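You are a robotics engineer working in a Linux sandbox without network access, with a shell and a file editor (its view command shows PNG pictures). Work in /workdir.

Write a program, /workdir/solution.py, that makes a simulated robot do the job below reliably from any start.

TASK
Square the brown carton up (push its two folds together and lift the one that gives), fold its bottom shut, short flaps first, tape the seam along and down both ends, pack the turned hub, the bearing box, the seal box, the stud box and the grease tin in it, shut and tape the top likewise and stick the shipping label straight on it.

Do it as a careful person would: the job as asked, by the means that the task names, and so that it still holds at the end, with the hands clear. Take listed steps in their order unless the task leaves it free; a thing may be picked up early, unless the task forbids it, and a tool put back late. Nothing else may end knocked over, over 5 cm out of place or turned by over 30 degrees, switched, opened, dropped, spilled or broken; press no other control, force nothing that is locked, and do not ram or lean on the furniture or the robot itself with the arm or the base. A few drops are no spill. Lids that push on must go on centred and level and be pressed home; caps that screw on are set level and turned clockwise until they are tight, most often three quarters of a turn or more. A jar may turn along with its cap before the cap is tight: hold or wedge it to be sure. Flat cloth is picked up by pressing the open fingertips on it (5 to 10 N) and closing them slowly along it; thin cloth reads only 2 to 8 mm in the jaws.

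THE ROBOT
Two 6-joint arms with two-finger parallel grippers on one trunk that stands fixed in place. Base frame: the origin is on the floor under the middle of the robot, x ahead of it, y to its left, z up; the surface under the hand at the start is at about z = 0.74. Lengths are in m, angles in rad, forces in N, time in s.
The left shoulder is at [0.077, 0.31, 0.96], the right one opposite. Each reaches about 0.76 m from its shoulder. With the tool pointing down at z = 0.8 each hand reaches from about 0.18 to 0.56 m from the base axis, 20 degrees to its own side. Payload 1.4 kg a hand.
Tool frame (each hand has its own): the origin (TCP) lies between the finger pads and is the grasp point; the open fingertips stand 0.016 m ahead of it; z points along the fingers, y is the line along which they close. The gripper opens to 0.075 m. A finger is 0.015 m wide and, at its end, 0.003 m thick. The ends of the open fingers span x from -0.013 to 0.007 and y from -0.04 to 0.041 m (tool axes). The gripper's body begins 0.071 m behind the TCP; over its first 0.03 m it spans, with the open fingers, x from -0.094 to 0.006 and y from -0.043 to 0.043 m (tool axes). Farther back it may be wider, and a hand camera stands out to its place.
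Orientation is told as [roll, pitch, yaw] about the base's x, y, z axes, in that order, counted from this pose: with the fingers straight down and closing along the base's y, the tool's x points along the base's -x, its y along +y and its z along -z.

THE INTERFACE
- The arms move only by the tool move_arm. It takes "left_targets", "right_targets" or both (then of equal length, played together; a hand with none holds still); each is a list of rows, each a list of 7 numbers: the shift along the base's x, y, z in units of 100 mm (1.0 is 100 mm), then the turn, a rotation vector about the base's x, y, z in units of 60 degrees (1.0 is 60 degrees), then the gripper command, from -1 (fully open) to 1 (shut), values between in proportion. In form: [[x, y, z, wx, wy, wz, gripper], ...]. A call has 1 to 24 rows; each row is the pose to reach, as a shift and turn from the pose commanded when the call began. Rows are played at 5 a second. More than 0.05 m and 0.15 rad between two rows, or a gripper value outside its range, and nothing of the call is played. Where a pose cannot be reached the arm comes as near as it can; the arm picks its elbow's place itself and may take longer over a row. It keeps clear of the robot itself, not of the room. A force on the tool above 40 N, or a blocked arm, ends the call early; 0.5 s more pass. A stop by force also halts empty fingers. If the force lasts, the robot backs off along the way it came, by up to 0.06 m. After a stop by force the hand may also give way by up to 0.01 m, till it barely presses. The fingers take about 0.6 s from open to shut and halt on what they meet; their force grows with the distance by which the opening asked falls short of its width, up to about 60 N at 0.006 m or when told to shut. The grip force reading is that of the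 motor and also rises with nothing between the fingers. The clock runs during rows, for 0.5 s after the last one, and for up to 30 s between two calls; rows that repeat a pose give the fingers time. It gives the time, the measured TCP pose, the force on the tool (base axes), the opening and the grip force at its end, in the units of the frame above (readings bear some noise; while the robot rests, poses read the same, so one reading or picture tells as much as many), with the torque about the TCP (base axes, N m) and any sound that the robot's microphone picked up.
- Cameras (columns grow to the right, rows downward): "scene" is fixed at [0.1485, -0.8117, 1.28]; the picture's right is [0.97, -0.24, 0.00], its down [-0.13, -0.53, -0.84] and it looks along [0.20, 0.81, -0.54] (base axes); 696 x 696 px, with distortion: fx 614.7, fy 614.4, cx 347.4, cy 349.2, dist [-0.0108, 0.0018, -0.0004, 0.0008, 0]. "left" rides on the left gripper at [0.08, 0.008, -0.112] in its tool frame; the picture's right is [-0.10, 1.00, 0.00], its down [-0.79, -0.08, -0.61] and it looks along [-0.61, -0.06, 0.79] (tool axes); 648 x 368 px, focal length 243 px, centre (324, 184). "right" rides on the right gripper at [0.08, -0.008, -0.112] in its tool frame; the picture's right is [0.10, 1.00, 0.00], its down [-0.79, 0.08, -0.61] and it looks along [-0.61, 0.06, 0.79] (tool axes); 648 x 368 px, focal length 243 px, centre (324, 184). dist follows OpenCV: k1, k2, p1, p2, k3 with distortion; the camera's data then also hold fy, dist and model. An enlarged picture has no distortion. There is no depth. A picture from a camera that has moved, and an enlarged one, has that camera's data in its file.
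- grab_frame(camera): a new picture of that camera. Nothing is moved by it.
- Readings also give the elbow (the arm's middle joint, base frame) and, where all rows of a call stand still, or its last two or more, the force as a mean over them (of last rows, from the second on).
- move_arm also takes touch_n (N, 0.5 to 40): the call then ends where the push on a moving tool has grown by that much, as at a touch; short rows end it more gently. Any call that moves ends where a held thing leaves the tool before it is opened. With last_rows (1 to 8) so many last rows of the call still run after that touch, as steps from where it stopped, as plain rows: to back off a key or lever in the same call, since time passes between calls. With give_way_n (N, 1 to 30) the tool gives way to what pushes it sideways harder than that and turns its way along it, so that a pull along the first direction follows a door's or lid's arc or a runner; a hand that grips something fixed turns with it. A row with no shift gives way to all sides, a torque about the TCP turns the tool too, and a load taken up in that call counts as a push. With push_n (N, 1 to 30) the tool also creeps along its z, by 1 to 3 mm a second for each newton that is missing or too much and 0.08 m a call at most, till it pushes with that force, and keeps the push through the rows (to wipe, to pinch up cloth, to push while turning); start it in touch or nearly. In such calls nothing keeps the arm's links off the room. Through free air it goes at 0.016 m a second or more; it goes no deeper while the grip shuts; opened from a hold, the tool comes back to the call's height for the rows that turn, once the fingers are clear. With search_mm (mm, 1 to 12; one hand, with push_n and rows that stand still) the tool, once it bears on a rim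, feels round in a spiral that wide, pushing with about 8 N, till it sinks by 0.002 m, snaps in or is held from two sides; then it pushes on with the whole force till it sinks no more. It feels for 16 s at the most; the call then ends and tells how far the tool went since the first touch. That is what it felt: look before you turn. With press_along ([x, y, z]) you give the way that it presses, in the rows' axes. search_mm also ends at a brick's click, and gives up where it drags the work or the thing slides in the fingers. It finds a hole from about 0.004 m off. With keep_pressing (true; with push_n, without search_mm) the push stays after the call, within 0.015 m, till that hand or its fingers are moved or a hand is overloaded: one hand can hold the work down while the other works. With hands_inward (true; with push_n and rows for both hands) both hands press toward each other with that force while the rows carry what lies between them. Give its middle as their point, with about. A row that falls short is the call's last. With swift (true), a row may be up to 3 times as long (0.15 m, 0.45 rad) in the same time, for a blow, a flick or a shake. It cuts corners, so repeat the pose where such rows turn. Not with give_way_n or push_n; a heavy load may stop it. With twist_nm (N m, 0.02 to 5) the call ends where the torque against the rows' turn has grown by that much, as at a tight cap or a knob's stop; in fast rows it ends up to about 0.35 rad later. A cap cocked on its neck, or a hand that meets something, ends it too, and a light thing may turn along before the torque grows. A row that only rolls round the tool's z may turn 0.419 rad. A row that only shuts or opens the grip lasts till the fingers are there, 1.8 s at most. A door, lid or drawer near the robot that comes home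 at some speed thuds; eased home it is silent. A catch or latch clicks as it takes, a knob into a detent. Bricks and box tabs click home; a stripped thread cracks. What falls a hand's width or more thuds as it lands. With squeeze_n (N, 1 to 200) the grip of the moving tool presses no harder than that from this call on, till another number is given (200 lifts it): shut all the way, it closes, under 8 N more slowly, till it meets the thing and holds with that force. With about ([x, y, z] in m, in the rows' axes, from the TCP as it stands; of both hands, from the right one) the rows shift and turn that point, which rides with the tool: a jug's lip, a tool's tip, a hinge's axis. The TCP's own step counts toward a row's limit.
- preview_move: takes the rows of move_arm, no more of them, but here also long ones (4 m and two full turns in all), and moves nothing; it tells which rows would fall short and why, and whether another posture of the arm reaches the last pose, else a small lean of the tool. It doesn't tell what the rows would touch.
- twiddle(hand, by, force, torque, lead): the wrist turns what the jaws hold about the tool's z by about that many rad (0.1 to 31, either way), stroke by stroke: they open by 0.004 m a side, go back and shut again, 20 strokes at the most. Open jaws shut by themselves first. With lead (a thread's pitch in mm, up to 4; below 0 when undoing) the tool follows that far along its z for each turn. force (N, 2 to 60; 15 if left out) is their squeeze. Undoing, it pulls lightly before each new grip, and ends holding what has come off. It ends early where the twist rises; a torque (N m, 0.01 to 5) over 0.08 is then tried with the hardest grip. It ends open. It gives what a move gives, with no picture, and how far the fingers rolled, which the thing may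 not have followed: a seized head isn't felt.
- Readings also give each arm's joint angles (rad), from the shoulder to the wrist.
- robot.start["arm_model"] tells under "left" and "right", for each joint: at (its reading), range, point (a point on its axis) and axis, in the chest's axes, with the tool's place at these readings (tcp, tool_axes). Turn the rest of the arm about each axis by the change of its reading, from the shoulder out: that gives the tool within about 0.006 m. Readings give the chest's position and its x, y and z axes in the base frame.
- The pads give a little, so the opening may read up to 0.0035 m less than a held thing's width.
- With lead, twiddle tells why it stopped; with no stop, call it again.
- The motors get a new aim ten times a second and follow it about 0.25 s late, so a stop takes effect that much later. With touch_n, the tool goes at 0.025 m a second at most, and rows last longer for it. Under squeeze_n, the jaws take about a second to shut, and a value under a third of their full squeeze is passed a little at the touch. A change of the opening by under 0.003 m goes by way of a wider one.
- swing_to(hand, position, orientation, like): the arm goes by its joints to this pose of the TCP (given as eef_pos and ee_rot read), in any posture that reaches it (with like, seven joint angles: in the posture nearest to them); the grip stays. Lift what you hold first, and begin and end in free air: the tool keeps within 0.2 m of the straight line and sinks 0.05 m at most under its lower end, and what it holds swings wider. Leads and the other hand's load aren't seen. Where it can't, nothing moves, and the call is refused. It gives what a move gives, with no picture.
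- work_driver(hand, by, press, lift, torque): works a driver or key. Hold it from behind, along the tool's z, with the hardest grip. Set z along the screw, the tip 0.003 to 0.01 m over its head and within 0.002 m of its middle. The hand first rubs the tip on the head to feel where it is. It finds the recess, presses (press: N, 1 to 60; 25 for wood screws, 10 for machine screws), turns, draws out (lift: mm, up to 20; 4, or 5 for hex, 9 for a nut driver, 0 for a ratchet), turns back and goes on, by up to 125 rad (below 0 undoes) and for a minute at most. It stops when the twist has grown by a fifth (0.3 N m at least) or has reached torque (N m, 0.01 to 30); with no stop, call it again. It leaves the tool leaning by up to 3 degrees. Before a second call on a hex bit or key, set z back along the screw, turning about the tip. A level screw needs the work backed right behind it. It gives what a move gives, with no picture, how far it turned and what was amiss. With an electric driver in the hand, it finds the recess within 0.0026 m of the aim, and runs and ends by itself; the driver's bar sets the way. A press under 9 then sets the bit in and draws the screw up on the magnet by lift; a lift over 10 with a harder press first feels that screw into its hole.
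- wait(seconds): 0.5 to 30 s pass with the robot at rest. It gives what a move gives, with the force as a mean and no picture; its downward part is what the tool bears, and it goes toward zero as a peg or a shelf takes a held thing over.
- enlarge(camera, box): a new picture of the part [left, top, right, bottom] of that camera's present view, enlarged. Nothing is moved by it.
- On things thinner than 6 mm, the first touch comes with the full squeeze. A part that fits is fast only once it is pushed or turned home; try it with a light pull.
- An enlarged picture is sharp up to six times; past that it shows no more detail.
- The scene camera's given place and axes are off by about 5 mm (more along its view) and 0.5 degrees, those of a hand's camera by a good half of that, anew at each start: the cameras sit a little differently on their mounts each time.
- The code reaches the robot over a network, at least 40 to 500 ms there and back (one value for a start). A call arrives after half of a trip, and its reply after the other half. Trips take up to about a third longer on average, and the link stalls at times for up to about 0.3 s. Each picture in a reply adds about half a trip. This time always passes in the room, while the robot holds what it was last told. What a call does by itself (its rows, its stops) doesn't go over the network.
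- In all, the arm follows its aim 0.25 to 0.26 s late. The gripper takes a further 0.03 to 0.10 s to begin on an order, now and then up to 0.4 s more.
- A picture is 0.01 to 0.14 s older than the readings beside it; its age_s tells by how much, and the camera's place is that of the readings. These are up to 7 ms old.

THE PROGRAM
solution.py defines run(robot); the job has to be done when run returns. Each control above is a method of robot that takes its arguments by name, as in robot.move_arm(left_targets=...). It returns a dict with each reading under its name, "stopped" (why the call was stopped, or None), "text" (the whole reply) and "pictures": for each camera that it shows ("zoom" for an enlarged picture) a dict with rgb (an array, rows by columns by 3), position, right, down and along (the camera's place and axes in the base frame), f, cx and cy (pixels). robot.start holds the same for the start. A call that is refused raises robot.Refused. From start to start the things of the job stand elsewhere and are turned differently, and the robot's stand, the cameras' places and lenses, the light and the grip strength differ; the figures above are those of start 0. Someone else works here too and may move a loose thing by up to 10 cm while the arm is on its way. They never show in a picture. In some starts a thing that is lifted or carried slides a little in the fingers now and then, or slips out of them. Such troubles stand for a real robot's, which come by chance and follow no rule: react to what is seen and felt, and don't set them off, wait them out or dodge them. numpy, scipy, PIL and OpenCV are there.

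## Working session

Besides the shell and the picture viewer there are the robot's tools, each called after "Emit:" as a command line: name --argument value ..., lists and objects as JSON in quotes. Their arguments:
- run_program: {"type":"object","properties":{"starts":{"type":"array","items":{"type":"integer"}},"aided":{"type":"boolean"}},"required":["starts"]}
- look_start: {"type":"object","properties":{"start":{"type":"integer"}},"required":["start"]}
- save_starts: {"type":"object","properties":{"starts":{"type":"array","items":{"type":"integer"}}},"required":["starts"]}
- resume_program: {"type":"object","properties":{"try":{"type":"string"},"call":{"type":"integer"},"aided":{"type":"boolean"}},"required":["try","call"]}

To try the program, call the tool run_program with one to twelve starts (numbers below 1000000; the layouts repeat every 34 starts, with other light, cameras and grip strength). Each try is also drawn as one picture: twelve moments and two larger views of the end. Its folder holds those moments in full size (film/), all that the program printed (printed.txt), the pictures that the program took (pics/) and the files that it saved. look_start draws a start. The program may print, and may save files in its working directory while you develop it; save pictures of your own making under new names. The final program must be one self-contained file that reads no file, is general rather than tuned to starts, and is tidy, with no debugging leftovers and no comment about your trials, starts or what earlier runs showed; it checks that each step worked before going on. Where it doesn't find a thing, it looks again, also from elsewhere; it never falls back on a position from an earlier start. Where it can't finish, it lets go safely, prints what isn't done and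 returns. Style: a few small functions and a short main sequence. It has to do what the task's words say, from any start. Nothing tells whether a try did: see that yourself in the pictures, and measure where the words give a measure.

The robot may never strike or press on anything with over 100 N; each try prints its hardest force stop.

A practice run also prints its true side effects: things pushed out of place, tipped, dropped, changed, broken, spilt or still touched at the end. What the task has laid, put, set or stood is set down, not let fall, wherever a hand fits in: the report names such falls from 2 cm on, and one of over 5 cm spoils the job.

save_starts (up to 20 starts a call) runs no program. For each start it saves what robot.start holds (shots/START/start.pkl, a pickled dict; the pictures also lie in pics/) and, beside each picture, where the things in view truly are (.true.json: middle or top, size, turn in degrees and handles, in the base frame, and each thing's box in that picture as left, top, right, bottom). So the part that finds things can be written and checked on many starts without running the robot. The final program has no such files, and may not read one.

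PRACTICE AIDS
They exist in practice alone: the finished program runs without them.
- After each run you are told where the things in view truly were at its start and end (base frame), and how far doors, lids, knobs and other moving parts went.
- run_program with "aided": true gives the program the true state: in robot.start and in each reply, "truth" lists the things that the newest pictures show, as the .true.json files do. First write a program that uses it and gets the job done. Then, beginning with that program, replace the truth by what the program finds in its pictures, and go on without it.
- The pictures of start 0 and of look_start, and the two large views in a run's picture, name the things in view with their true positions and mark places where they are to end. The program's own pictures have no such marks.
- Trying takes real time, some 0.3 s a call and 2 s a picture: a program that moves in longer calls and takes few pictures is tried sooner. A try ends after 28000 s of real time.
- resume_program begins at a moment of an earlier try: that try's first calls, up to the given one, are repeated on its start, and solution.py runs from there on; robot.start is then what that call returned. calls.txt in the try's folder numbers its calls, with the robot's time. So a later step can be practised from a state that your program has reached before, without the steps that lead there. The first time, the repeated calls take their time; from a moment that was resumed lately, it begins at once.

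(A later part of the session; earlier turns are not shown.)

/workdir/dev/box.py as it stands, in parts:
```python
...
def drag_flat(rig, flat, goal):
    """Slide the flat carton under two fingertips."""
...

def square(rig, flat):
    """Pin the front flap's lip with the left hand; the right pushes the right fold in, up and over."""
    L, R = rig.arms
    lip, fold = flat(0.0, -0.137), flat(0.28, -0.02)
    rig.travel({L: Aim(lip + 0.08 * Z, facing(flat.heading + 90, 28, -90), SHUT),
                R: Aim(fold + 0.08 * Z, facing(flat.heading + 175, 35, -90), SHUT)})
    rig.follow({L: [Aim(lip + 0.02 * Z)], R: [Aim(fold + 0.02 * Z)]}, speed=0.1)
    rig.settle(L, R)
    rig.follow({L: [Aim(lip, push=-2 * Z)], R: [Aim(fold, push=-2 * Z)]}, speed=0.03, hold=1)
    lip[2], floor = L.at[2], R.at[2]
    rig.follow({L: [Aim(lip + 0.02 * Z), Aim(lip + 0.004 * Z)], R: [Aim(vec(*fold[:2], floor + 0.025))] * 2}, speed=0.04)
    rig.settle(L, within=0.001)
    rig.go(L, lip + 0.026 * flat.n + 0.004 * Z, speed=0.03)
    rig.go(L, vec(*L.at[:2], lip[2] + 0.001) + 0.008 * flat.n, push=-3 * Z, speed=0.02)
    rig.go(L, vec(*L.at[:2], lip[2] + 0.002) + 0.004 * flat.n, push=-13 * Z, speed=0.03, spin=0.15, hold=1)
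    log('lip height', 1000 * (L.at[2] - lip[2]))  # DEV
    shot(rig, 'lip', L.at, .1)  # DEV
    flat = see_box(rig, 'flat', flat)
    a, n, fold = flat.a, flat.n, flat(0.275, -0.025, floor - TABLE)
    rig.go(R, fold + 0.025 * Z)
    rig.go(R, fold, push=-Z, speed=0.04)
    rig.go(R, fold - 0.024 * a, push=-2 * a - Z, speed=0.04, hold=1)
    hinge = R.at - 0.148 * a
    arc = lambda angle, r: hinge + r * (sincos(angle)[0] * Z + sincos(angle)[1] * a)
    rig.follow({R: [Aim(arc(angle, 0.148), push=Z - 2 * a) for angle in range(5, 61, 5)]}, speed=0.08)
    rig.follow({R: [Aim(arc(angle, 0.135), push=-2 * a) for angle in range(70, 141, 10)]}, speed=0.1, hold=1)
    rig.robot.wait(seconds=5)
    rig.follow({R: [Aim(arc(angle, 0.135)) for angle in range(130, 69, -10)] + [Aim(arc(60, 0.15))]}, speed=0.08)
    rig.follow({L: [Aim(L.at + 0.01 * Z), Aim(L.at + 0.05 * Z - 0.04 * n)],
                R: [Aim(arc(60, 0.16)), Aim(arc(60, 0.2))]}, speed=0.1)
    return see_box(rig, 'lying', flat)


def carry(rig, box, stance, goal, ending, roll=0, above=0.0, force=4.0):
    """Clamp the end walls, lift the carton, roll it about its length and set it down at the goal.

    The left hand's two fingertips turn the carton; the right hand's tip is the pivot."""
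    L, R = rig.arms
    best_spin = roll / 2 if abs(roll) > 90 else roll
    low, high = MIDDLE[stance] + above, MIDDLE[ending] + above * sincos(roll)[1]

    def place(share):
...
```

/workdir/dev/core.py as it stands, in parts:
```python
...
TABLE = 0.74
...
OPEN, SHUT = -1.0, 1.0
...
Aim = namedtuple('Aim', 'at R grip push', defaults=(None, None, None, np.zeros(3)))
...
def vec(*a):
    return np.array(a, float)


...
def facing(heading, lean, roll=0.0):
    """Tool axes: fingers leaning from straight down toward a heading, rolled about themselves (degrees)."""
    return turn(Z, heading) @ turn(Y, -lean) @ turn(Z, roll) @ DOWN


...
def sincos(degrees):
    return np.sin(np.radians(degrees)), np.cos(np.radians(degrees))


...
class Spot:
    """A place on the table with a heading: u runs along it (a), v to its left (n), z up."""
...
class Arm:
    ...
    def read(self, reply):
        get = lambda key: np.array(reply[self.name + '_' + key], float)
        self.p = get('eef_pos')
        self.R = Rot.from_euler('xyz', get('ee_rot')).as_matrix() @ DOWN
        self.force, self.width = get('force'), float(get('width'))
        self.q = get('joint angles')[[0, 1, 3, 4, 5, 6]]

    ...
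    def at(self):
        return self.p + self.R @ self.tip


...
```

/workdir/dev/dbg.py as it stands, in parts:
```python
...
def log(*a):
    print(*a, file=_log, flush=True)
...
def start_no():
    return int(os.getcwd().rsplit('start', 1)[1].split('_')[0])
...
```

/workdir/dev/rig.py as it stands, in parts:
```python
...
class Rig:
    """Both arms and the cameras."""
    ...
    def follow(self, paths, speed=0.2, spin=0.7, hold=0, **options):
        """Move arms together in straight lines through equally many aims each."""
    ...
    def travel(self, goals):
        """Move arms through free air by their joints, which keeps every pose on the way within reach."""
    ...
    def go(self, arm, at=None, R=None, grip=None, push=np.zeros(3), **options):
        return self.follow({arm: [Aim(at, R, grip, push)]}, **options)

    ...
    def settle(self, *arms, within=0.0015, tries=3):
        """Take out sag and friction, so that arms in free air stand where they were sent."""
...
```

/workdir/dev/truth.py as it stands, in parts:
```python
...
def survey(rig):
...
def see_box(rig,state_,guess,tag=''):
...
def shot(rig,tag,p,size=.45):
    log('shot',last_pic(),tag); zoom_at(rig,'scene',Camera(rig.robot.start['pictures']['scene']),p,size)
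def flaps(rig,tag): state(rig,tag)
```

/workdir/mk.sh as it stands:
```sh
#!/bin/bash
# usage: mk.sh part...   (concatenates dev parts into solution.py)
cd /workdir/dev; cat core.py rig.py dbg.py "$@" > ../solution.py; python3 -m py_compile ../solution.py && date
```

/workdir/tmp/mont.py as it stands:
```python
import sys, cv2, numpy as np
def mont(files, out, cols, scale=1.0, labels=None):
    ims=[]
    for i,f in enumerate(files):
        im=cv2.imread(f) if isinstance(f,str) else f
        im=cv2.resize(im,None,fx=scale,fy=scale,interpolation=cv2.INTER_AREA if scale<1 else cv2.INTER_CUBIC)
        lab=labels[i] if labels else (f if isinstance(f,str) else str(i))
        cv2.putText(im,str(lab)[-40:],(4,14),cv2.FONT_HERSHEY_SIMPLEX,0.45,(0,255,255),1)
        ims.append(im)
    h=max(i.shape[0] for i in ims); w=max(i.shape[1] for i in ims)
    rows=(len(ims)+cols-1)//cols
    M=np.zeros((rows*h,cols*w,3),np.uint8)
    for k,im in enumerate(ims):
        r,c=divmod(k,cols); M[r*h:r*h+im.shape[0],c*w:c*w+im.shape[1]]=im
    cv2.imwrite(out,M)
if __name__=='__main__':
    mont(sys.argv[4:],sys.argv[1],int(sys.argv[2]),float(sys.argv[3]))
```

```bash
cd /workdir; for s in 0 7 59 35; do echo == $s; grep -n "" runs/032_start$s/trace.txt | awk '/lip height/{print; exit} {print}' | tail -12 | cut -c1-150; grep -A14 "lip height" runs/032_start$s/trace.txt | tail -13| cut -c1-150; done; python3 tmp/mont.py tmp/m1.png 4 0.6 $(for s in 0 7 59 35; do ls runs/032_start$s/pics/*zoom*.png | head -1; done)
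```

```text
== 0
22:R t22 at 348,-430,780 e -2,-1,20 d 0,0,0 F 0,0,0 w0.0  left hand out of reach, approached as far as the arm can:row 2 (row 2: the arm would meet th
23:R t23 at 349,-430,762 e -2,-1,2 d 0,0,0 F 0,0,0 w0.0 
24:R t24 at 350,-429,762 e -1,0,2 d 0,0,0 F -1,0,0 w0.0 
25:R t25 at 351,-429,761 e 1,0,1 d 0,0,0 F -1,0,0 w0.0 
26:L t26 at 250,-146,797 e 1,-3,57 d 0,0,0 F 0,1,0 w0.0  left hand out of reach, approached as far as the arm can:row 1 (row 1: the arm would meet the
27:R t26 at 351,-429,759 e 1,-1,19 d 0,0,0 F 0,1,0 w0.0  left hand out of reach, approached as far as the arm can:row 1 (row 1: the arm would meet the
28:L t28 at 247,-141,803 e -1,2,2 d 0,0,0 F 0,0,0 w0.0  left hand out of reach, approached as far as the arm can:row 10 (row 10: the arm would meet th
29:R t28 at 352,-424,805 e 1,5,21 d 1,0,0 F 0,-1,-1 w0.0  left hand out of reach, approached as far as the arm can:row 10 (row 10: the arm would meet 
30:L t30 at 274,-144,801 e 0,0,1 d 0,0,0 F -2,5,1 w0.0 
31:L t32 at 277,-142,788 e -5,3,-10 d 1,1,0 F 0,0,0 w0.0 
32:L t34 at 260,-128,753 e -21,14,-45 d 3,7,0 F 1,0,2 w0.0 
33:lip height -43.18777049405797
## 029 flat front [0.385, -0.15, 0.742] yaw -93.0 tilt 0 bw=178.0 fbf=0.0 lbf=0.4 lw=2.0 rbf=0.0 rtf=0.0 rw=2.0
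   box [ 0.385 -0.15 ] -93.0 off [0. 0.] 0
R t35 at 347,-420,808 e 2,3,24 d 1,0,0 F 1,-1,0 w0.0 
R t37 at 350,-421,782 e 5,2,23 d 0,0,0 F -1,-1,0 w0.0 
R t38 at 346,-387,781 e -1,12,22 d 3,1,0 F 1,0,0 w0.0 
R t42 at 351,-300,941 e 2,14,31 d 3,1,-1 F -2,0,0 w0.0 
R t46 at 362,-125,900 e 4,11,31 d 3,0,0 F -2,0,0 w0.0 
R t55 at 353,-307,937 e 4,7,25 d 1,0,0 F -2,2,-1 w0.0 
L t57 at 254,-126,766 e 35,0,-38 d 1,0,0 F 0,-3,0 w0.0  left hand out of reach, approached as far as the arm can:row 3 (row 3: the arm would meet the 
R t57 at 352,-319,957 e 4,20,2 d 1,0,0 F -1,0,-1 w0.0  left hand out of reach, approached as far as the arm can:row 3 (row 3: the arm would meet the r
## 041 lying front [0.386, -0.15, 0.742] yaw -93.0 tilt 0 bbf=0.0 bw=178.0 fbf=-0.0 ftf=0.1 lbf=0.4 ltf=0.0 lw=2.0 rbf=0.0
   box [ 0.39  -0.077] -93.0 off [-74.   1.] 0
carry left (65, 50) 0.20
== 7
29:L t24 at 310,-122,758 e 0,2,-2 d 0,0,0 F -1,3,0 w0.1 
30:L t26 at 308,-121,745 e -2,3,5 d 1,0,0 F 0,0,4 w0.1 
31:R t26 at 424,-405,751 e 1,1,11 d 1,-1,0 F -2,2,7 w0.0 
32:L t28 at 309,-123,751 e -1,1,2 d 0,0,0 F -1,0,0 w0.1 
33:R t28 at 421,-404,770 e -1,2,-5 d 1,0,0 F -1,0,0 w0.0 
34:L t29 at 311,-123,746 e 1,1,-3 d 0,0,0 F 1,-5,0 w0.1 
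35:L t30 at 309,-124,747 e -1,0,-2 d 0,0,0 F -1,4,1 w0.1 
36:L t30 at 310,-124,749 e 0,-1,0 d 0,0,0 F 0,1,0 w0.1 
37:L t32 at 335,-125,752 e -1,-1,3 d 0,0,0 F -1,1,0 w0.1 
38:L t34 at 335,-125,748 e -8,0,2 d 0,1,0 F -3,3,4 w0.1 
39:L t36 at 333,-126,745 e -7,-1,-2 d 0,2,0 F -1,-1,12 w0.1 
40:lip height -0.1536082470572353
## 035 flat front [0.46, -0.129, 0.742] yaw -96.0 tilt 0 bw=178.0 fbf=-0.1 lbf=0.3 lw=2.0 rbf=-0.0 rtf=-0.0 rw=2.0
   box [ 0.46  -0.129] -96.0 off [ 3. 13.] -5
R t37 at 405,-396,774 e -2,4,-2 d 1,0,0 F 2,-1,0 w0.0 
R t39 at 406,-399,752 e -1,1,2 d 0,0,0 F 1,-1,2 w0.0 
R t41 at 408,-380,748 e -1,-4,-3 d 1,0,0 F 0,-4,1 w0.0 
R t44 at 413,-298,878 e -3,8,1 d 3,1,-1 F -1,-1,0 w0.0 
R t48 at 435,-122,839 e 1,7,5 d 2,0,0 F 1,-1,0 w0.0 
R t57 at 415,-307,876 e -1,0,-1 d 0,0,0 F -1,0,-1 w0.0 
L t59 at 295,-123,793 e 1,-2,-2 d 0,0,0 F 1,-2,0 w0.1 
R t59 at 413,-332,920 e 0,0,-1 d 1,0,0 F 0,0,0 w0.0 
## 047 lying front [0.461, -0.127, 0.742] yaw -95.0 tilt 0 bbf=0.7 bw=176.8 fbf=-0.1 lbf=0.3 lw=3.2 rbf=-0.2 rtf=-0.0 rw=3.2
   box [ 0.467 -0.054] -95.0 off [-75.  -0.] 1
carry left (55, 20) 0.16
== 59
25:L t24 at 320,-148,755 e -2,1,-5 d 0,0,0 F -1,3,0 w0.1 
26:L t25 at 322,-150,760 e 0,-1,0 d 0,0,0 F -2,1,0 w0.1 
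27:L t27 at 321,-151,750 e -1,-2,10 d 0,0,0 F -1,0,4 w0.1 
28:R t27 at 440,-429,748 e 1,0,8 d 0,-1,0 F -3,2,5 w0.0 
29:L t29 at 323,-152,760 e 1,-3,6 d -1,0,0 F 0,0,0 w0.1 
30:R t29 at 437,-428,767 e -2,1,-6 d 1,0,0 F 1,0,1 w0.0 
31:L t30 at 320,-149,751 e -2,0,-2 d 0,0,0 F -2,5,1 w0.1 
32:L t31 at 323,-150,754 e 1,-1,0 d 0,0,0 F -1,2,0 w0.1 
33:L t33 at 348,-148,753 e 0,1,0 d 0,0,0 F -1,2,1 w0.1 
34:L t34 at 348,-148,752 e -7,0,2 d 1,1,0 F -4,4,5 w0.1 
35:L t37 at 346,-149,750 e -6,-1,-2 d 0,2,0 F 0,-3,15 w0.1 
36:lip height 0.10970395767984087
## 032 flat front [0.467, -0.152, 0.742] yaw -92.0 tilt 0 bbf=0.0 bw=178.0 fbf=-0.1 lbf=0.2 lw=2.0 rbf=-0.0 rtf=-0.0 rw=2.0
   box [ 0.467 -0.152] -92.0 off [3. 8.] -2
R t39 at 430,-424,768 e -2,2,-5 d 1,0,0 F 4,-2,-1 w0.0 
R t40 at 432,-427,750 e -1,-1,2 d 0,0,0 F -2,1,2 w0.0 
R t42 at 432,-404,743 e -1,-2,-5 d 1,0,0 F 1,-3,1 w0.0 
R t45 at 438,-325,868 e 3,6,-3 d 2,-1,0 F 2,-2,0 w0.0 
R t50 at 439,-146,834 e -1,7,5 d 2,0,0 F 1,1,0 w0.0 
R t59 at 433,-330,871 e -2,1,-2 d 1,0,-1 F 0,1,1 w0.0 
L t61 at 309,-146,792 e 1,1,-5 d 0,0,0 F 0,0,0 w0.1 
R t61 at 434,-354,915 e 0,2,-1 d 1,0,-1 F 3,-1,1 w0.0 
## 044 lying front [0.471, -0.096, 0.742] yaw -84.0 tilt 0 bbf=0.6 bw=175.5 fbf=0.9 lbf=-0.7 lw=4.5 rbf=-0.1 rtf=0.2 rw=4.5
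   box [ 0.463 -0.023] -84.0 off [-129.   -8.] 8
carry left (55, 30) 0.16
== 35
26:R t26 at 355,-482,761 e 0,1,1 d 0,0,0 F -2,2,0 w0.0 
27:L t27 at 253,-199,795 e 0,-2,55 d 0,0,0 F 0,-1,0 w0.0  left hand out of reach, approached as far as the arm can:row 1 (row 1: the arm would meet th
28:R t27 at 356,-484,759 e 1,-1,19 d 0,0,0 F -1,2,0 w0.0  left hand out of reach, approached as far as the arm can:row 1 (row 1: the arm would meet th
29:L t30 at 253,-196,797 e 0,1,-2 d 0,0,0 F -1,0,0 w0.0 
30:R t30 at 354,-479,802 e -1,3,18 d 1,1,0 F 0,-1,0 w0.0 
31:L t30 at 253,-196,798 e 0,1,-2 d 0,0,0 F -1,0,0 w0.0 
32:L t31 at 253,-196,798 e 0,1,-2 d 0,0,0 F 0,1,0 w0.0 
33:L t32 at 253,-197,798 e 0,0,-1 d 0,0,0 F 0,0,0 w0.0 
34:L t34 at 278,-199,803 e -1,-1,4 d 0,0,0 F 0,2,-1 w0.0 
35:L t35 at 279,-195,783 e -7,4,-13 d 1,2,0 F 1,-2,0 w0.0 
36:L t38 at 262,-176,746 e -22,19,-51 d 4,7,0 F 1,-1,3 w0.0 
37:lip height -49.20519294496217
## 033 flat front [0.39, -0.204, 0.742] yaw -93.0 tilt 0 bbf=0.0 bw=178.0 fbf=0.1 lbf=0.0 lw=2.0 rbf=-0.0 rtf=-0.0 rw=2.0
   box [ 0.39  -0.204] -93.0 off [0. 0.] 0
R t39 at 349,-474,804 e -2,3,20 d 1,1,0 F 2,-2,0 w0.0 
R t41 at 351,-476,781 e 0,1,22 d 1,0,0 F -1,2,0 w0.0 
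R t43 at 348,-442,780 e -4,11,22 d 3,1,-1 F 3,-2,-1 w0.0 
R t46 at 351,-357,936 e -1,12,28 d 3,1,-1 F 1,-2,0 w0.0 
R t50 at 362,-181,896 e 0,10,29 d 3,0,0 F 0,0,0 w0.0 
R t60 at 352,-364,934 e 0,5,24 d 1,0,-1 F 1,-1,0 w0.0 
L t61 at 257,-174,757 e 35,0,-39 d 0,0,0 F 0,-4,0 w0.0  left hand out of reach, approached as far as the arm can:row 3 (row 3: the arm would meet the 
R t61 at 352,-377,953 e 1,17,0 d 3,2,-1 F -2,0,0 w0.0  left hand out of reach, approached as far as the arm can:row 3 (row 3: the arm would meet the r
## 045 lying front [0.39, -0.204, 0.742] yaw -93.0 tilt 0 bbf=0.0 bw=178.0 fbf=0.1 lbf=0.0 ltf=0.0 lw=2.0 rbf=-0.0 rw=2.0
   box [ 0.394 -0.131] -93.0 off [-73.  -0.] 0
carry left (65, 50) 0.20
```

View /workdir/tmp/m1.png

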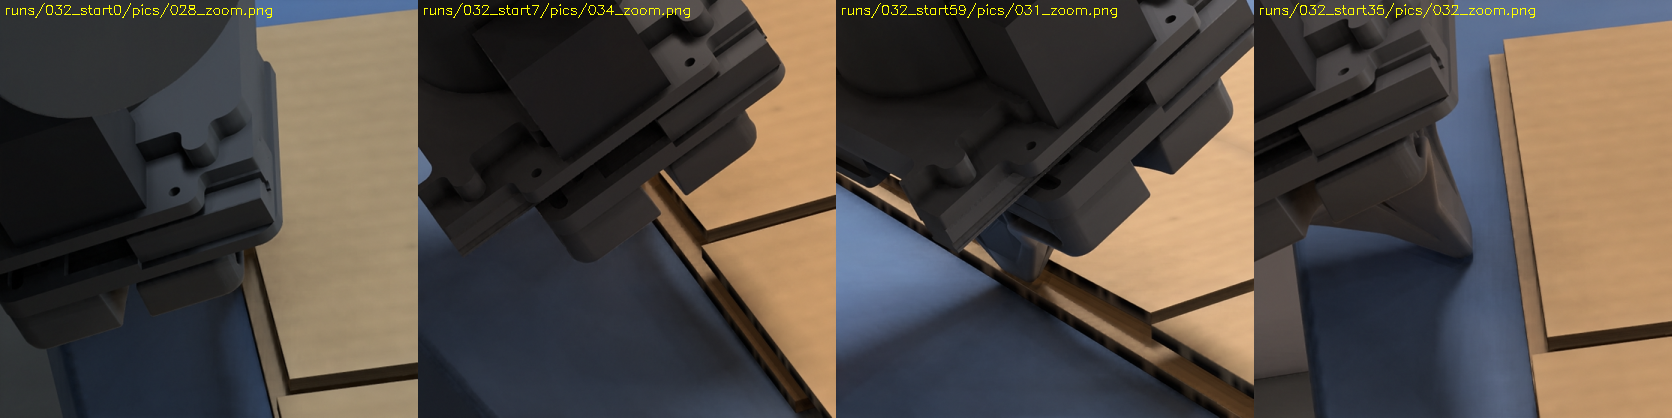

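```bash
cd /workdir
cat > tmp/edit1.py <<'EOF'
import re
s=open('dev/box.py').read()
a=s.index('def square(rig, flat):'); b=s.index('def carry(')
new='''def square(rig, flat):
    """Pin the front flap's lip with the left hand; the right pushes the right fold in, up and over."""
    L, R = rig.arms
    k = start_no() // 34 % 2
    lip, fold = flat(0.025, -0.132), flat(0.28, -0.03)
    hooking = (facing(flat.heading + 175, 35, -90), facing(flat.heading + 160, 48, -90))[k]
    rig.travel({L: Aim(lip + 0.08 * Z, facing(flat.heading + 90, 28, -90), SHUT), R: Aim(fold + 0.08 * Z, hooking, SHUT)})
    rig.follow({L: [Aim(lip + 0.02 * Z)], R: [Aim(fold + 0.02 * Z)]}, speed=0.1)
    rig.settle(L, R)
    rig.follow({L: [Aim(lip, push=-2 * Z)], R: [Aim(fold, push=-2 * Z)]}, speed=0.03, hold=1)
    lip[2], floor = L.at[2], R.at[2]
    rig.follow({L: [Aim(lip + 0.02 * Z), Aim(lip + 0.005 * Z)], R: [Aim(vec(*fold[:2], floor + 0.025))] * 2}, speed=0.04)
    rig.settle(L, within=0.001)
    n = flat.n
    rig.follow({L: [Aim(lip + 0.022 * n + 0.005 * Z), Aim(lip + 0.036 * n, push=n - 3 * Z),
                    Aim(lip + 0.036 * n + 0.002 * Z, push=n - 13 * Z)]}, speed=0.03, spin=0.15, hold=1)
    log('lip height', 1000 * (L.at[2] - lip[2]))  # DEV
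    shot(rig, 'lip', L.at, .1)  # DEV
    flat = see_box(rig, 'flat', flat)
    a, n, fold = flat.a, flat.n, flat(0.275, -0.036, floor - TABLE)
    rig.go(R, fold + 0.02 * Z)
    rig.go(R, fold, push=-Z, speed=0.04)
    rig.go(R, fold - 0.027 * a, push=-3 * a - Z, speed=0.04, hold=1)
    shot(rig, 'hook', R.at, .1)  # DEV
    hinge = R.at - 0.148 * a
    arc = lambda angle, r: hinge + r * (sincos(angle)[0] * Z + sincos(angle)[1] * a)
    rig.follow({R: [Aim(arc(angle, 0.145), push=Z - 3 * a) for angle in range(5, 21, 5)]}, speed=0.06)
    see_box(rig, 'flat', flat); shot(rig, '20', flat(.12, -.05), .4)  # DEV
    rig.follow({R: [Aim(arc(angle, 0.145), push=Z - 3 * a) for angle in range(25, 61, 5)]}, speed=0.08)
    rig.follow({R: [Aim(arc(angle, 0.135), push=-2 * a) for angle in range(70, 141, 10)]}, speed=0.1, hold=1)
    rig.robot.wait(seconds=5)
    see_box(rig, 'flat', flat)  # DEV
    rig.follow({R: [Aim(arc(angle, 0.135)) for angle in range(130, 69, -10)] + [Aim(arc(60, 0.15))]}, speed=0.08)
    rig.follow({L: [Aim(L.at + 0.01 * Z), Aim(L.at + 0.05 * Z - 0.03 * n)],
                R: [Aim(arc(60, 0.16)), Aim(arc(60, 0.2))]}, speed=0.1)
    return see_box(rig, 'lying', flat)


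'''
open('dev/box.py','w').write(s[:a]+new+s[b:])
EOF
python3 tmp/edit1.py; cat > dev/e_sq.py <<'EOF'
def run(robot):
    rig=Rig(robot); L,R=rig.arms; survey(rig); k=start_no()//34
    flat=see_box(rig,'flat',Spot((.4,-.2),-90))
    goal=Spot((max(rig.edge+.145,.405),flat.at[1]),-90)
    drag_flat(rig,flat,goal); flat=see_box(rig,'flat',goal)
    box=square(rig,flat)
EOF
./mk.sh truth.py box.py tape.py e_sq.py
```

```text
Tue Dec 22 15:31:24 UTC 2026
```

Emit:
run_program --starts '[7,25,35,41]' --aided true

```text
start 7: the program ran to its end; ended at 53 s after 35 calls; force stops 0; side effects: none; picture: runs/033_start7/film.png
truly, at the start (base frame, m): brown carton middle [0.45, -0.125, 0.742], turned -90.0 degrees; turned hub middle [0.49, 0.199, 0.755], turned 74.0 degrees; brown carton inside top [0.41, -0.125, 0.818], turned -90.0 degrees; bearing box middle [0.346, 0.024, 0.75], turned 169.0 degrees; seal box middle [0.321, 0.172, 0.751], turned 34.0 degrees; stud box middle [0.478, 0.04, 0.754], turned -144.0 degrees; grease tin middle [0.338, 0.253, 0.753], turned -25.0 degrees; shipping label middle [0.568, 0.11, 0.815], turned -90.0 degrees; brown carton left bottom flap middle [0.37, -0.095, 0.748], turned to 0.0 degrees (shut 90.0, open 0.0); brown carton front bottom flap middle [0.366, -0.125, 0.742], turned to 0.0 degrees (shut 90.0, open 0.0); brown carton left wall middle [0.45, -0.095, 0.748], turned to 2.0 degrees (shut 90.0, open 0.0); brown carton back bottom flap middle [0.366, -0.275, 0.751], turned to 0.0 degrees (shut 90.0, open 0.0); brown carton right bottom flap middle [0.37, -0.305, 0.744], turned to -0.0 degrees (shut 90.0, open 0.0); brown carton back wall middle [0.45, -0.275, 0.751], turned to 178.0 degrees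 (shut 90.0, open 0.0); brown carton left top flap middle [0.53, -0.095, 0.748], turned to 0.0 degrees (shut 90.0, open 0.0); brown carton front top flap middle [0.534, -0.125, 0.742], turned to 0.0 degrees (shut 90.0, open 0.0)
truly, at the end (base frame, m): brown carton middle [0.475, -0.133, 0.742], turned -93.0 degrees; turned hub middle [0.49, 0.199, 0.755], turned 74.0 degrees; brown carton inside top [0.435, -0.131, 0.819], turned -93.0 degrees; bearing box middle [0.346, 0.024, 0.75], turned 169.0 degrees; seal box middle [0.321, 0.172, 0.751], turned 34.0 degrees; stud box middle [0.478, 0.04, 0.754], turned -144.0 degrees; grease tin middle [0.338, 0.253, 0.753], turned -25.0 degrees; shipping label middle [0.568, 0.11, 0.815], turned -90.0 degrees; brown carton front bottom flap middle [0.391, -0.128, 0.742], turned to -0.1 degrees (shut 90.0, open 0.0); brown carton left bottom flap middle [0.397, -0.098, 0.748], turned to 0.4 degrees (shut 90.0, open 0.0); brown carton back bottom flap middle [0.382, -0.278, 0.751], turned to 0.0 degrees (shut 90.0, open 0.0); brown carton left wall middle [0.476, -0.103, 0.748], turned to 2.0 degrees (shut 90.0, open 0.0); brown carton right bottom flap middle [0.384, -0.308, 0.744], turned to -0.0 degrees (shut 90.0, open 0.0); brown carton right wall middle [0.464, -0.313, 0.744], turned to 2.0 degrees (shut 90.0, open 0.0); brown carton back wall middle [0.466, -0.283, 0.751], turned to 178.0 degrees (shut 90.0, open 0.0); brown carton right top flap middle [0.544, -0.317, 0.744], turned to -0.0 degrees (shut 90.0, open 0.0)
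truly, parts that move: brown carton left bottom flap turns from 90 (shut) to 0 (open) degrees: 0 at the start, 0 to 0.4 on the way, 0.4 at the end; brown carton front bottom flap turns from 90 (shut) to 0 (open) degrees: 0 at the start, -0.1 to 0.1 on the way, -0.1 at the end; brown carton left wall turns from 90 (shut) to 0 (open) degrees: 2 at the start, 2 to 2 on the way, 2 at the end; brown carton back bottom flap turns from 90 (shut) to 0 (open) degrees: 0 at the start, 0 to 0 on the way, 0 at the end; brown carton right bottom flap turns from 90 (shut) to 0 (open) degrees: -0 at the start, -0 to -0 on the way, -0 at the end; brown carton back wall turns from 90 (shut) to 0 (open) degrees: 178 at the start, 178 to 178 on the way, 178 at the end; brown carton left top flap turns from 90 (shut) to 0 (open) degrees: 0 at the start, 0 to 0 on the way, 0 at the end; brown carton front top flap turns from 90 (shut) to 0 (open) degrees: 0 at the start, 0 to 0 on the way, 0 at the end

start 25: the program ran to its end; ended at 55 s after 37 calls; force stops 0; side effects: none; picture: runs/033_start25/film.png
truly, at the start (base frame, m): brown carton middle [0.458, -0.148, 0.742], turned -90.0 degrees; turned hub middle [0.463, 0.252, 0.755], turned 162.0 degrees; brown carton inside top [0.418, -0.148, 0.818], turned -90.0 degrees; bearing box middle [0.614, 0.219, 0.75], turned 138.0 degrees; seal box middle [0.363, 0.161, 0.751], turned 166.0 degrees; stud box middle [0.463, 0.052, 0.754], turned -57.0 degrees; grease tin middle [0.339, 0.003, 0.753], turned -130.0 degrees; shipping label middle [0.604, 0.104, 0.815], turned -95.0 degrees; brown carton left bottom flap middle [0.377, -0.118, 0.748], turned to 0.0 degrees (shut 90.0, open 0.0); brown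 carton front bottom flap middle [0.374, -0.149, 0.742], turned to 0.0 degrees (shut 90.0, open 0.0); brown carton left wall middle [0.457, -0.118, 0.748], turned to 2.0 degrees (shut 90.0, open 0.0); brown carton back bottom flap middle [0.375, -0.299, 0.751], turned to 0.0 degrees (shut 90.0, open 0.0); brown carton right bottom flap middle [0.379, -0.329, 0.744], turned to -0.0 degrees (shut 90.0, open 0.0); brown carton back wall middle [0.459, -0.298, 0.751], turned to 178.0 degrees (shut 90.0, open 0.0); brown carton left top flap middle [0.537, -0.117, 0.748], turned to 0.0 degrees (shut 90.0, open 0.0); brown carton right wall middle [0.459, -0.328, 0.744], turned to 2.0 degrees (shut 90.0, open 0.0)
truly, at the end (base frame, m): brown carton middle [0.483, -0.15, 0.742], turned -90.0 degrees; turned hub middle [0.463, 0.252, 0.755], turned 162.0 degrees; brown carton inside top [0.444, -0.15, 0.819], turned -90.0 degrees; bearing box middle [0.614, 0.219, 0.75], turned 138.0 degrees; seal box middle [0.363, 0.161, 0.751], turned 166.0 degrees; stud box middle [0.463, 0.052, 0.754], turned -57.0 degrees; grease tin middle [0.339, 0.003, 0.753], turned -130.0 degrees; shipping label middle [0.604, 0.104, 0.815], turned -95.0 degrees; brown carton front bottom flap middle [0.4, -0.15, 0.742], turned to -0.1 degrees (shut 90.0, open 0.0); brown carton back bottom flap middle [0.4, -0.15, 0.895], turned to 1.0 degrees (shut 90.0, open 0.0); brown carton right bottom flap middle [0.403, -0.257, 0.819], turned to 0.3 degrees (shut 90.0, open 0.0); brown carton left bottom flap middle [0.404, -0.043, 0.819], turned to 0.4 degrees (shut 90.0, open 0.0); brown carton right wall middle [0.483, -0.257, 0.819], turned to 89.9 degrees (shut 90.0, open 0.0); brown carton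 back wall middle [0.484, -0.15, 0.895], turned to 90.1 degrees (shut 90.0, open 0.0); brown carton right top flap middle [0.563, -0.257, 0.818], turned to -0.0 degrees (shut 90.0, open 0.0); brown carton left wall middle [0.484, -0.043, 0.819], turned to 89.9 degrees (shut 90.0, open 0.0)
truly, parts that move: brown carton left bottom flap turns from 90 (shut) to 0 (open) degrees: 0 at the start, 0 to 0.4 on the way, 0.4 at the end; brown carton front bottom flap turns from 90 (shut) to 0 (open) degrees: 0 at the start, -0.1 to 0.1 on the way, -0.1 at the end; brown carton left wall turns from 90 (shut) to 0 (open) degrees: 2 at the start, 2 to 89.9 on the way, 89.9 at the end; brown carton back bottom flap turns from 90 (shut) to 0 (open) degrees: 0 at the start, 0 to 1 on the way, 1 at the end; brown carton right bottom flap turns from 90 (shut) to 0 (open) degrees: -0 at the start, -1.5 to 0.3 on the way, 0.3 at the end; brown carton back wall turns from 90 (shut) to 0 (open) degrees: 178 at the start, 45 to 178 on the way, 90.1 at the end; brown carton left top flap turns from 90 (shut) to 0 (open) degrees: 0 at the start, 0 to 0 on the way, 0 at the end; brown carton right wall turns from 90 (shut) to 0 (open) degrees: 2 at the start, 2 to 135 on the way, 89.9 at the end

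start 35: the program ran to its end; ended at 61 s after 40 calls; force stops 1, the hardest at 46 N; side effects: none; picture: runs/033_start35/film.png
truly, at the start (base frame, m): brown carton middle [0.422, -0.204, 0.742], turned -124.0 degrees; turned hub middle [0.276, 0.132, 0.755], turned -112.0 degrees; brown carton inside top [0.389, -0.181, 0.818], turned -124.0 degrees; bearing box middle [0.42, 0.119, 0.75], turned -180.0 degrees; seal box middle [0.285, 0.216, 0.751], turned 161.0 degrees; stud box middle [0.367, 0.0, 0.754], turned -52.0 degrees; grease tin middle [0.547, 0.185, 0.753], turned 9.0 degrees; shipping label middle [0.553, 0.052, 0.815], turned -78.0 degrees; brown carton left bottom flap middle [0.373, -0.134, 0.748], turned to 0.0 degrees (shut 90.0, open 0.0); brown carton front bottom flap middle [0.352, -0.157, 0.742], turned to 0.0 degrees (shut 90.0, open 0.0); brown carton left wall middle [0.439, -0.179, 0.748], turned to 2.0 degrees (shut 90.0, open 0.0); brown carton back bottom flap middle [0.268, -0.281, 0.751], turned to 0.0 degrees (shut 90.0, open 0.0); brown carton back wall middle [0.338, -0.328, 0.751], turned to 178.0 degrees (shut 90.0, open 0.0); brown carton left top flap middle [0.505, -0.224, 0.748], turned to 0.0 degrees (shut 90.0, open 0.0); brown carton front top flap middle [0.491, -0.251, 0.742], turned to 0.0 degrees (shut 90.0, open 0.0); brown carton right bottom flap middle [0.255, -0.308, 0.744], turned to -0.0 degrees (shut 90.0, open 0.0)
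truly, at the end (base frame, m): brown carton middle [0.431, -0.185, 0.742], turned -94.0 degrees; turned hub middle [0.276, 0.132, 0.755], turned -112.0 degrees; brown carton inside top [0.391, -0.182, 0.819], turned -94.0 degrees; bearing box middle [0.42, 0.119, 0.75], turned -180.0 degrees; seal box middle [0.285, 0.216, 0.751], turned 161.0 degrees; stud box middle [0.367, 0.0, 0.754], turned -52.0 degrees; grease tin middle [0.547, 0.185, 0.753], turned 9.0 degrees; shipping label middle [0.553, 0.052, 0.815], turned -78.0 degrees; brown carton back bottom flap middle [0.337, -0.329, 0.751], turned to 0.0 degrees (shut 90.0, open 0.0); brown carton front bottom flap middle [0.347, -0.18, 0.742], turned to -0.1 degrees (shut 90.0, open 0.0); brown carton left bottom flap middle [0.353, -0.15, 0.749], turned to -0.5 degrees (shut 90.0, open 0.0); brown carton right bottom flap middle [0.339, -0.359, 0.744], turned to -0.0 degrees (shut 90.0, open 0.0); brown carton back wall middle [0.421, -0.334, 0.751], turned to 178.0 degrees (shut 90.0, open 0.0); brown carton right wall middle [0.419, -0.365, 0.744], turned to 2.0 degrees (shut 90.0, open 0.0); brown carton left wall middle [0.433, -0.155, 0.748], turned to 2.0 degrees (shut 90.0, open 0.0); brown carton right top flap middle [0.499, -0.37, 0.744], turned to 0.0 degrees (shut 90.0, open 0.0)
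truly, parts that move: brown carton left bottom flap turns from 90 (shut) to 0 (open) degrees: 0 at the start, -0.5 to 0.2 on the way, -0.5 at the end; brown carton front bottom flap turns from 90 (shut) to 0 (open) degrees: 0 at the start, -0.1 to 0.1 on the way, -0.1 at the end; brown carton left wall turns from 90 (shut) to 0 (open) degrees: 2 at the start, 2 to 2 on the way, 2 at the end; brown carton back bottom flap turns from 90 (shut) to 0 (open) degrees: 0 at the start, 0 to 0 on the way, 0 at the end; brown carton back wall turns from 90 (shut) to 0 (open) degrees: 178 at the start, 178 to 178 on the way, 178 at the end; brown carton left top flap turns from 90 (shut) to 0 (open) degrees: 0 at the start, 0 to 0 on the way, 0 at the end; brown carton front top flap turns from 90 (shut) to 0 (open) degrees: 0 at the start, 0 to 0.1 on the way, 0.1 at the end; brown carton right bottom flap turns from 90 (shut) to 0 (open) degrees: -0 at the start, -0 to -0 on the way, -0 at the end

start 41: the program ran to its end; ended at 64 s after 37 calls; force stops 0; side effects: none; picture: runs/033_start41/film.png
truly, at the start (base frame, m): brown carton middle [0.45, -0.125, 0.742], turned -90.0 degrees; turned hub middle [0.49, 0.199, 0.755], turned 74.0 degrees; brown carton inside top [0.41, -0.125, 0.818], turned -90.0 degrees; bearing box middle [0.346, 0.024, 0.75], turned 169.0 degrees; seal box middle [0.321, 0.172, 0.751], turned 34.0 degrees; stud box middle [0.478, 0.04, 0.754], turned -144.0 degrees; grease tin middle [0.338, 0.253, 0.753], turned -25.0 degrees; shipping label middle [0.568, 0.11, 0.815], turned -90.0 degrees; brown carton left bottom flap middle [0.37, -0.095, 0.748], turned to 0.0 degrees (shut 90.0, open 0.0); brown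 carton front bottom flap middle [0.366, -0.125, 0.742], turned to 0.0 degrees (shut 90.0, open 0.0); brown carton back bottom flap middle [0.366, -0.275, 0.751], turned to 0.0 degrees (shut 90.0, open 0.0); brown carton left wall middle [0.45, -0.095, 0.748], turned to 2.0 degrees (shut 90.0, open 0.0); brown carton right bottom flap middle [0.37, -0.305, 0.744], turned to -0.0 degrees (shut 90.0, open 0.0); brown carton back wall middle [0.45, -0.275, 0.751], turned to 178.0 degrees (shut 90.0, open 0.0); brown carton right wall middle [0.45, -0.305, 0.744], turned to 2.0 degrees (shut 90.0, open 0.0); brown carton left top flap middle [0.53, -0.095, 0.748], turned to 0.0 degrees (shut 90.0, open 0.0)
truly, at the end (base frame, m): brown carton middle [0.475, -0.133, 0.742], turned -94.0 degrees; turned hub middle [0.49, 0.199, 0.755], turned 74.0 degrees; brown carton inside top [0.436, -0.13, 0.819], turned -94.0 degrees; bearing box middle [0.346, 0.024, 0.75], turned 169.0 degrees; seal box middle [0.321, 0.172, 0.751], turned 34.0 degrees; stud box middle [0.478, 0.04, 0.754], turned -144.0 degrees; grease tin middle [0.338, 0.253, 0.753], turned -25.0 degrees; shipping label middle [0.568, 0.11, 0.815], turned -90.0 degrees; brown carton front bottom flap middle [0.392, -0.127, 0.742], turned to -0.1 degrees (shut 90.0, open 0.0); brown carton left bottom flap middle [0.398, -0.097, 0.748], turned to 0.4 degrees (shut 90.0, open 0.0); brown carton back bottom flap middle [0.381, -0.276, 0.751], turned to 0.0 degrees (shut 90.0, open 0.0); brown carton left wall middle [0.477, -0.103, 0.748], turned to 2.0 degrees (shut 90.0, open 0.0); brown carton right wall middle [0.462, -0.312, 0.744], turned to 2.0 degrees (shut 90.0, open 0.0); brown carton right bottom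 flap middle [0.382, -0.307, 0.744], turned to -0.0 degrees (shut 90.0, open 0.0); brown carton back wall middle [0.464, -0.282, 0.751], turned to 178.0 degrees (shut 90.0, open 0.0); brown carton right top flap middle [0.542, -0.318, 0.744], turned to -0.0 degrees (shut 90.0, open 0.0)
truly, parts that move: brown carton left bottom flap turns from 90 (shut) to 0 (open) degrees: 0 at the start, 0 to 0.4 on the way, 0.4 at the end; brown carton front bottom flap turns from 90 (shut) to 0 (open) degrees: 0 at the start, -0.1 to 0.1 on the way, -0.1 at the end; brown carton back bottom flap turns from 90 (shut) to 0 (open) degrees: 0 at the start, 0 to 0 on the way, 0 at the end; brown carton left wall turns from 90 (shut) to 0 (open) degrees: 2 at the start, 2 to 2 on the way, 2 at the end; brown carton right bottom flap turns from 90 (shut) to 0 (open) degrees: -0 at the start, -0 to -0 on the way, -0 at the end; brown carton back wall turns from 90 (shut) to 0 (open) degrees: 178 at the start, 178 to 178 on the way, 178 at the end; brown carton right wall turns from 90 (shut) to 0 (open) degrees: 2 at the start, 2 to 2 on the way, 2 at the end; brown carton left top flap turns from 90 (shut) to 0 (open) degrees: 0 at the start, 0 to 0 on the way, 0 at the end
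```

```bash
cd /workdir; for s in 7 25 35 41; do echo == $s; grep -B8 -A12 "lip height" runs/033_start$s/trace.txt | grep -v -e shot -e ' box ' | cut -c1-120; done; python3 tmp/mont.py tmp/m1.png 6 0.45 $(for s in 7 25 35 41; do ls runs/033_start$s/pics/*zoom*.png | head -3; done)
```

```text
== 7
L t19 at 318,-150,759 e 0,1,-1 d 0,0,0 F -2,6,1 w0.2 
R t19 at 420,-406,759 e 0,0,-1 d 0,0,0 F -2,2,0 w0.2 
L t21 at 318,-148,744 e 0,3,4 d 1,0,0 F -1,0,7 w0.2 
R t21 at 421,-403,751 e 1,3,11 d 1,0,0 F -2,0,6 w0.2 
L t23 at 318,-152,752 e 0,-1,3 d 0,0,0 F -1,2,0 w0.2 
R t23 at 419,-401,772 e -1,5,-5 d 1,0,0 F 0,0,-1 w0.2 
L t24 at 318,-152,749 e 0,-1,0 d 0,0,0 F 0,0,1 w0.2 
L t28 at 347,-153,744 e -7,-2,-2 d 0,0,0 F -2,-2,15 w0.2 
lip height 0.06965295353389411
## 025 flat front [0.474, -0.134, 0.742] yaw -94.0 tilt 0 bbf=0.0 bw=178.0 fbf=-0.1 lbf=0.4 lw=2.0 rbf=-0.0 rw=2.0
R t29 at 419,-403,771 e 0,3,-1 d 1,0,0 F -1,0,0 w0.2 
R t31 at 419,-403,755 e 0,3,4 d 1,0,0 F 0,-1,3 w0.2 
R t33 at 420,-384,749 e 0,-6,-3 d 0,-1,0 F -1,-5,3 w0.2 
R t35 at 418,-357,801 e -3,16,2 d 4,1,-1 F -2,0,0 w0.2 
## 032 flat front [0.474, -0.133, 0.742] yaw -93.0 tilt 0 bbf=0.0 bw=178.0 fbf=-0.1 lbf=0.4 lw=2.0 rbf=-0.0 rtf=-0.0 rw=
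R t37 at 423,-295,878 e -3,14,4 d 4,1,-1 F 4,-2,0 w0.2 
== 25
L t21 at 331,-176,751 e 1,0,11 d 0,-1,0 F 0,1,5 w0.0 
R t21 at 438,-429,750 e 1,0,10 d 0,0,0 F 1,0,5 w0.0 
L t23 at 329,-178,758 e -1,-2,2 d 0,-1,0 F 1,-5,-1 w0.0 
R t23 at 434,-428,770 e -3,2,-5 d 1,1,0 F 0,0,-1 w0.0 
L t24 at 331,-176,755 e 1,1,-1 d 0,0,0 F -1,3,0 w0.0 
L t25 at 332,-177,757 e 1,-1,1 d 0,0,0 F 0,1,0 w0.0 
L t25 at 331,-177,757 e 1,-1,1 d 0,0,0 F 0,0,0 w0.0 
L t30 at 361,-177,751 e -6,-1,-2 d 0,1,0 F -2,-1,14 w0.0 
lip height 0.006621834667153159
## 028 flat front [0.482, -0.153, 0.742] yaw -91.0 tilt 0 bbf=0.0 bw=178.0 fbf=-0.1 lbf=0.4 lw=2.0 rbf=-0.0 rw=2.0
R t31 at 438,-428,769 e -3,-1,0 d 0,0,0 F -2,0,1 w0.0 
R t32 at 439,-428,751 e -3,-1,1 d 0,0,0 F -5,3,3 w0.0 
R t34 at 442,-406,745 e 0,-5,-4 d 1,0,0 F 2,-5,1 w0.0 
R t37 at 444,-396,791 e 2,-2,-4 d 0,-1,0 F 2,-5,-2 w0.0 
## 035 flat front [0.483, -0.152, 0.742] yaw -91.0 tilt 0 bbf=0.0 btf=0.0 bw=160.3 fbf=-0.1 lbf=0.4 lw=19.7 rbf=-0.0 rw=
R t39 at 445,-326,872 e 2,4,1 d 2,0,0 F 3,-4,1 w0.0 
== 35
L t26 at 270,-220,746 e -1,3,6 d 1,0,0 F -1,2,2 w0.0  left hand out of reach, approached as far as the arm can:row 5 (ro
R t26 at 363,-482,753 e -1,0,13 d 0,1,0 F -2,0,8 w0.0  left hand out of reach, approached as far as the arm can:row 5 (r
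L t28 at 271,-222,746 e 0,2,-5 d 0,0,0 F -2,6,1 w0.0 
R t28 at 365,-481,769 e 1,1,-8 d 0,0,0 F -1,0,0 w0.0 
L t29 at 272,-223,748 e 0,1,-4 d 0,0,0 F 1,-4,2 w0.0 
L t30 at 272,-222,747 e 1,1,-4 d 0,0,0 F 0,5,0 w0.0 
L t31 at 271,-224,751 e -1,-1,-1 d 0,0,0 F -1,1,-1 w0.0 
L t36 at 298,-226,746 e -9,-2,-3 d 0,2,-1 F -2,1,13 w0.0 
lip height -0.8158940808704607
## 032 flat front [0.414, -0.207, 0.742] yaw -93.0 tilt 0 bbf=0.0 btf=0.0 bw=178.0 fbf=-0.1 lbf=0.2 lw=2.0 rbf=-0.0
R t37 at 365,-481,767 e 1,-1,-5 d 0,-1,0 F 2,0,0 w0.0 
R t38 at 362,-480,753 e -2,-1,0 d 0,0,0 F 0,0,2 w0.0 
R t40 at 365,-454,754 e 0,-1,2 d 1,0,0 F 0,-3,3 w0.0 
R t43 at 365,-430,805 e 0,12,1 d 3,1,0 F 1,-1,0 w0.0 
## 039 flat front [0.414, -0.207, 0.742] yaw -93.0 tilt 0 bbf=0.0 btf=0.0 bw=178.0 fbf=-0.1 lbf=0.2 lw=2.0 rbf=-0.0 rw=2
R t45 at 369,-368,883 e 0,11,3 d 3,1,0 F 2,-2,-1 w0.0 
== 41
R t23 at 423,-407,768 e 3,-1,8 d 0,-1,0 F -1,-3,7 w0.0 
R t24 at 422,-406,768 e 2,0,8 d 1,-1,0 F -5,0,10 w0.0 
L t26 at 317,-149,745 e -1,2,5 d 0,0,0 F -1,2,5 w0.2 
R t26 at 428,-408,766 e 8,-2,26 d 1,-2,0 F -7,2,19 w0.0 
L t29 at 319,-150,751 e 1,1,2 d 0,0,0 F -1,6,1 w0.2 
R t29 at 418,-402,770 e -2,4,-21 d 1,0,0 F 1,0,1 w0.0 
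L t30 at 318,-151,750 e 0,0,1 d 0,0,0 F 0,1,0 w0.2 
L t35 at 347,-153,744 e -7,-2,-2 d 0,1,0 F -2,-1,13 w0.2 
lip height -0.36649530358279225
## 028 flat front [0.475, -0.134, 0.742] yaw -94.0 tilt 0 bbf=0.0 bw=178.0 fbf=-0.1 lbf=0.4 lw=2.0 rbf=-0.0 rw=2.0
R t36 at 417,-403,769 e -3,3,-17 d 0,1,0 F 0,1,2 w0.0 
R t38 at 422,-406,765 e 2,0,0 d 0,0,0 F -4,2,7 w0.0 
R t40 at 433,-383,763 e 12,-4,-3 d 0,-3,0 F -1,-4,8 w0.0 
R t43 at 429,-356,800 e -5,15,-13 d 3,2,0 F 1,-2,0 w0.0 
## 035 flat front [0.475, -0.134, 0.742] yaw -94.0 tilt 0 bbf=0.0 bw=178.0 fbf=-0.1 lbf=0.4 lw=2.0 rbf=-0.0 rtf=-0.0 rw=
R t46 at 431,-294,876 e -7,13,-12 d 3,3,0 F 0,-1,0 w0.0 
```

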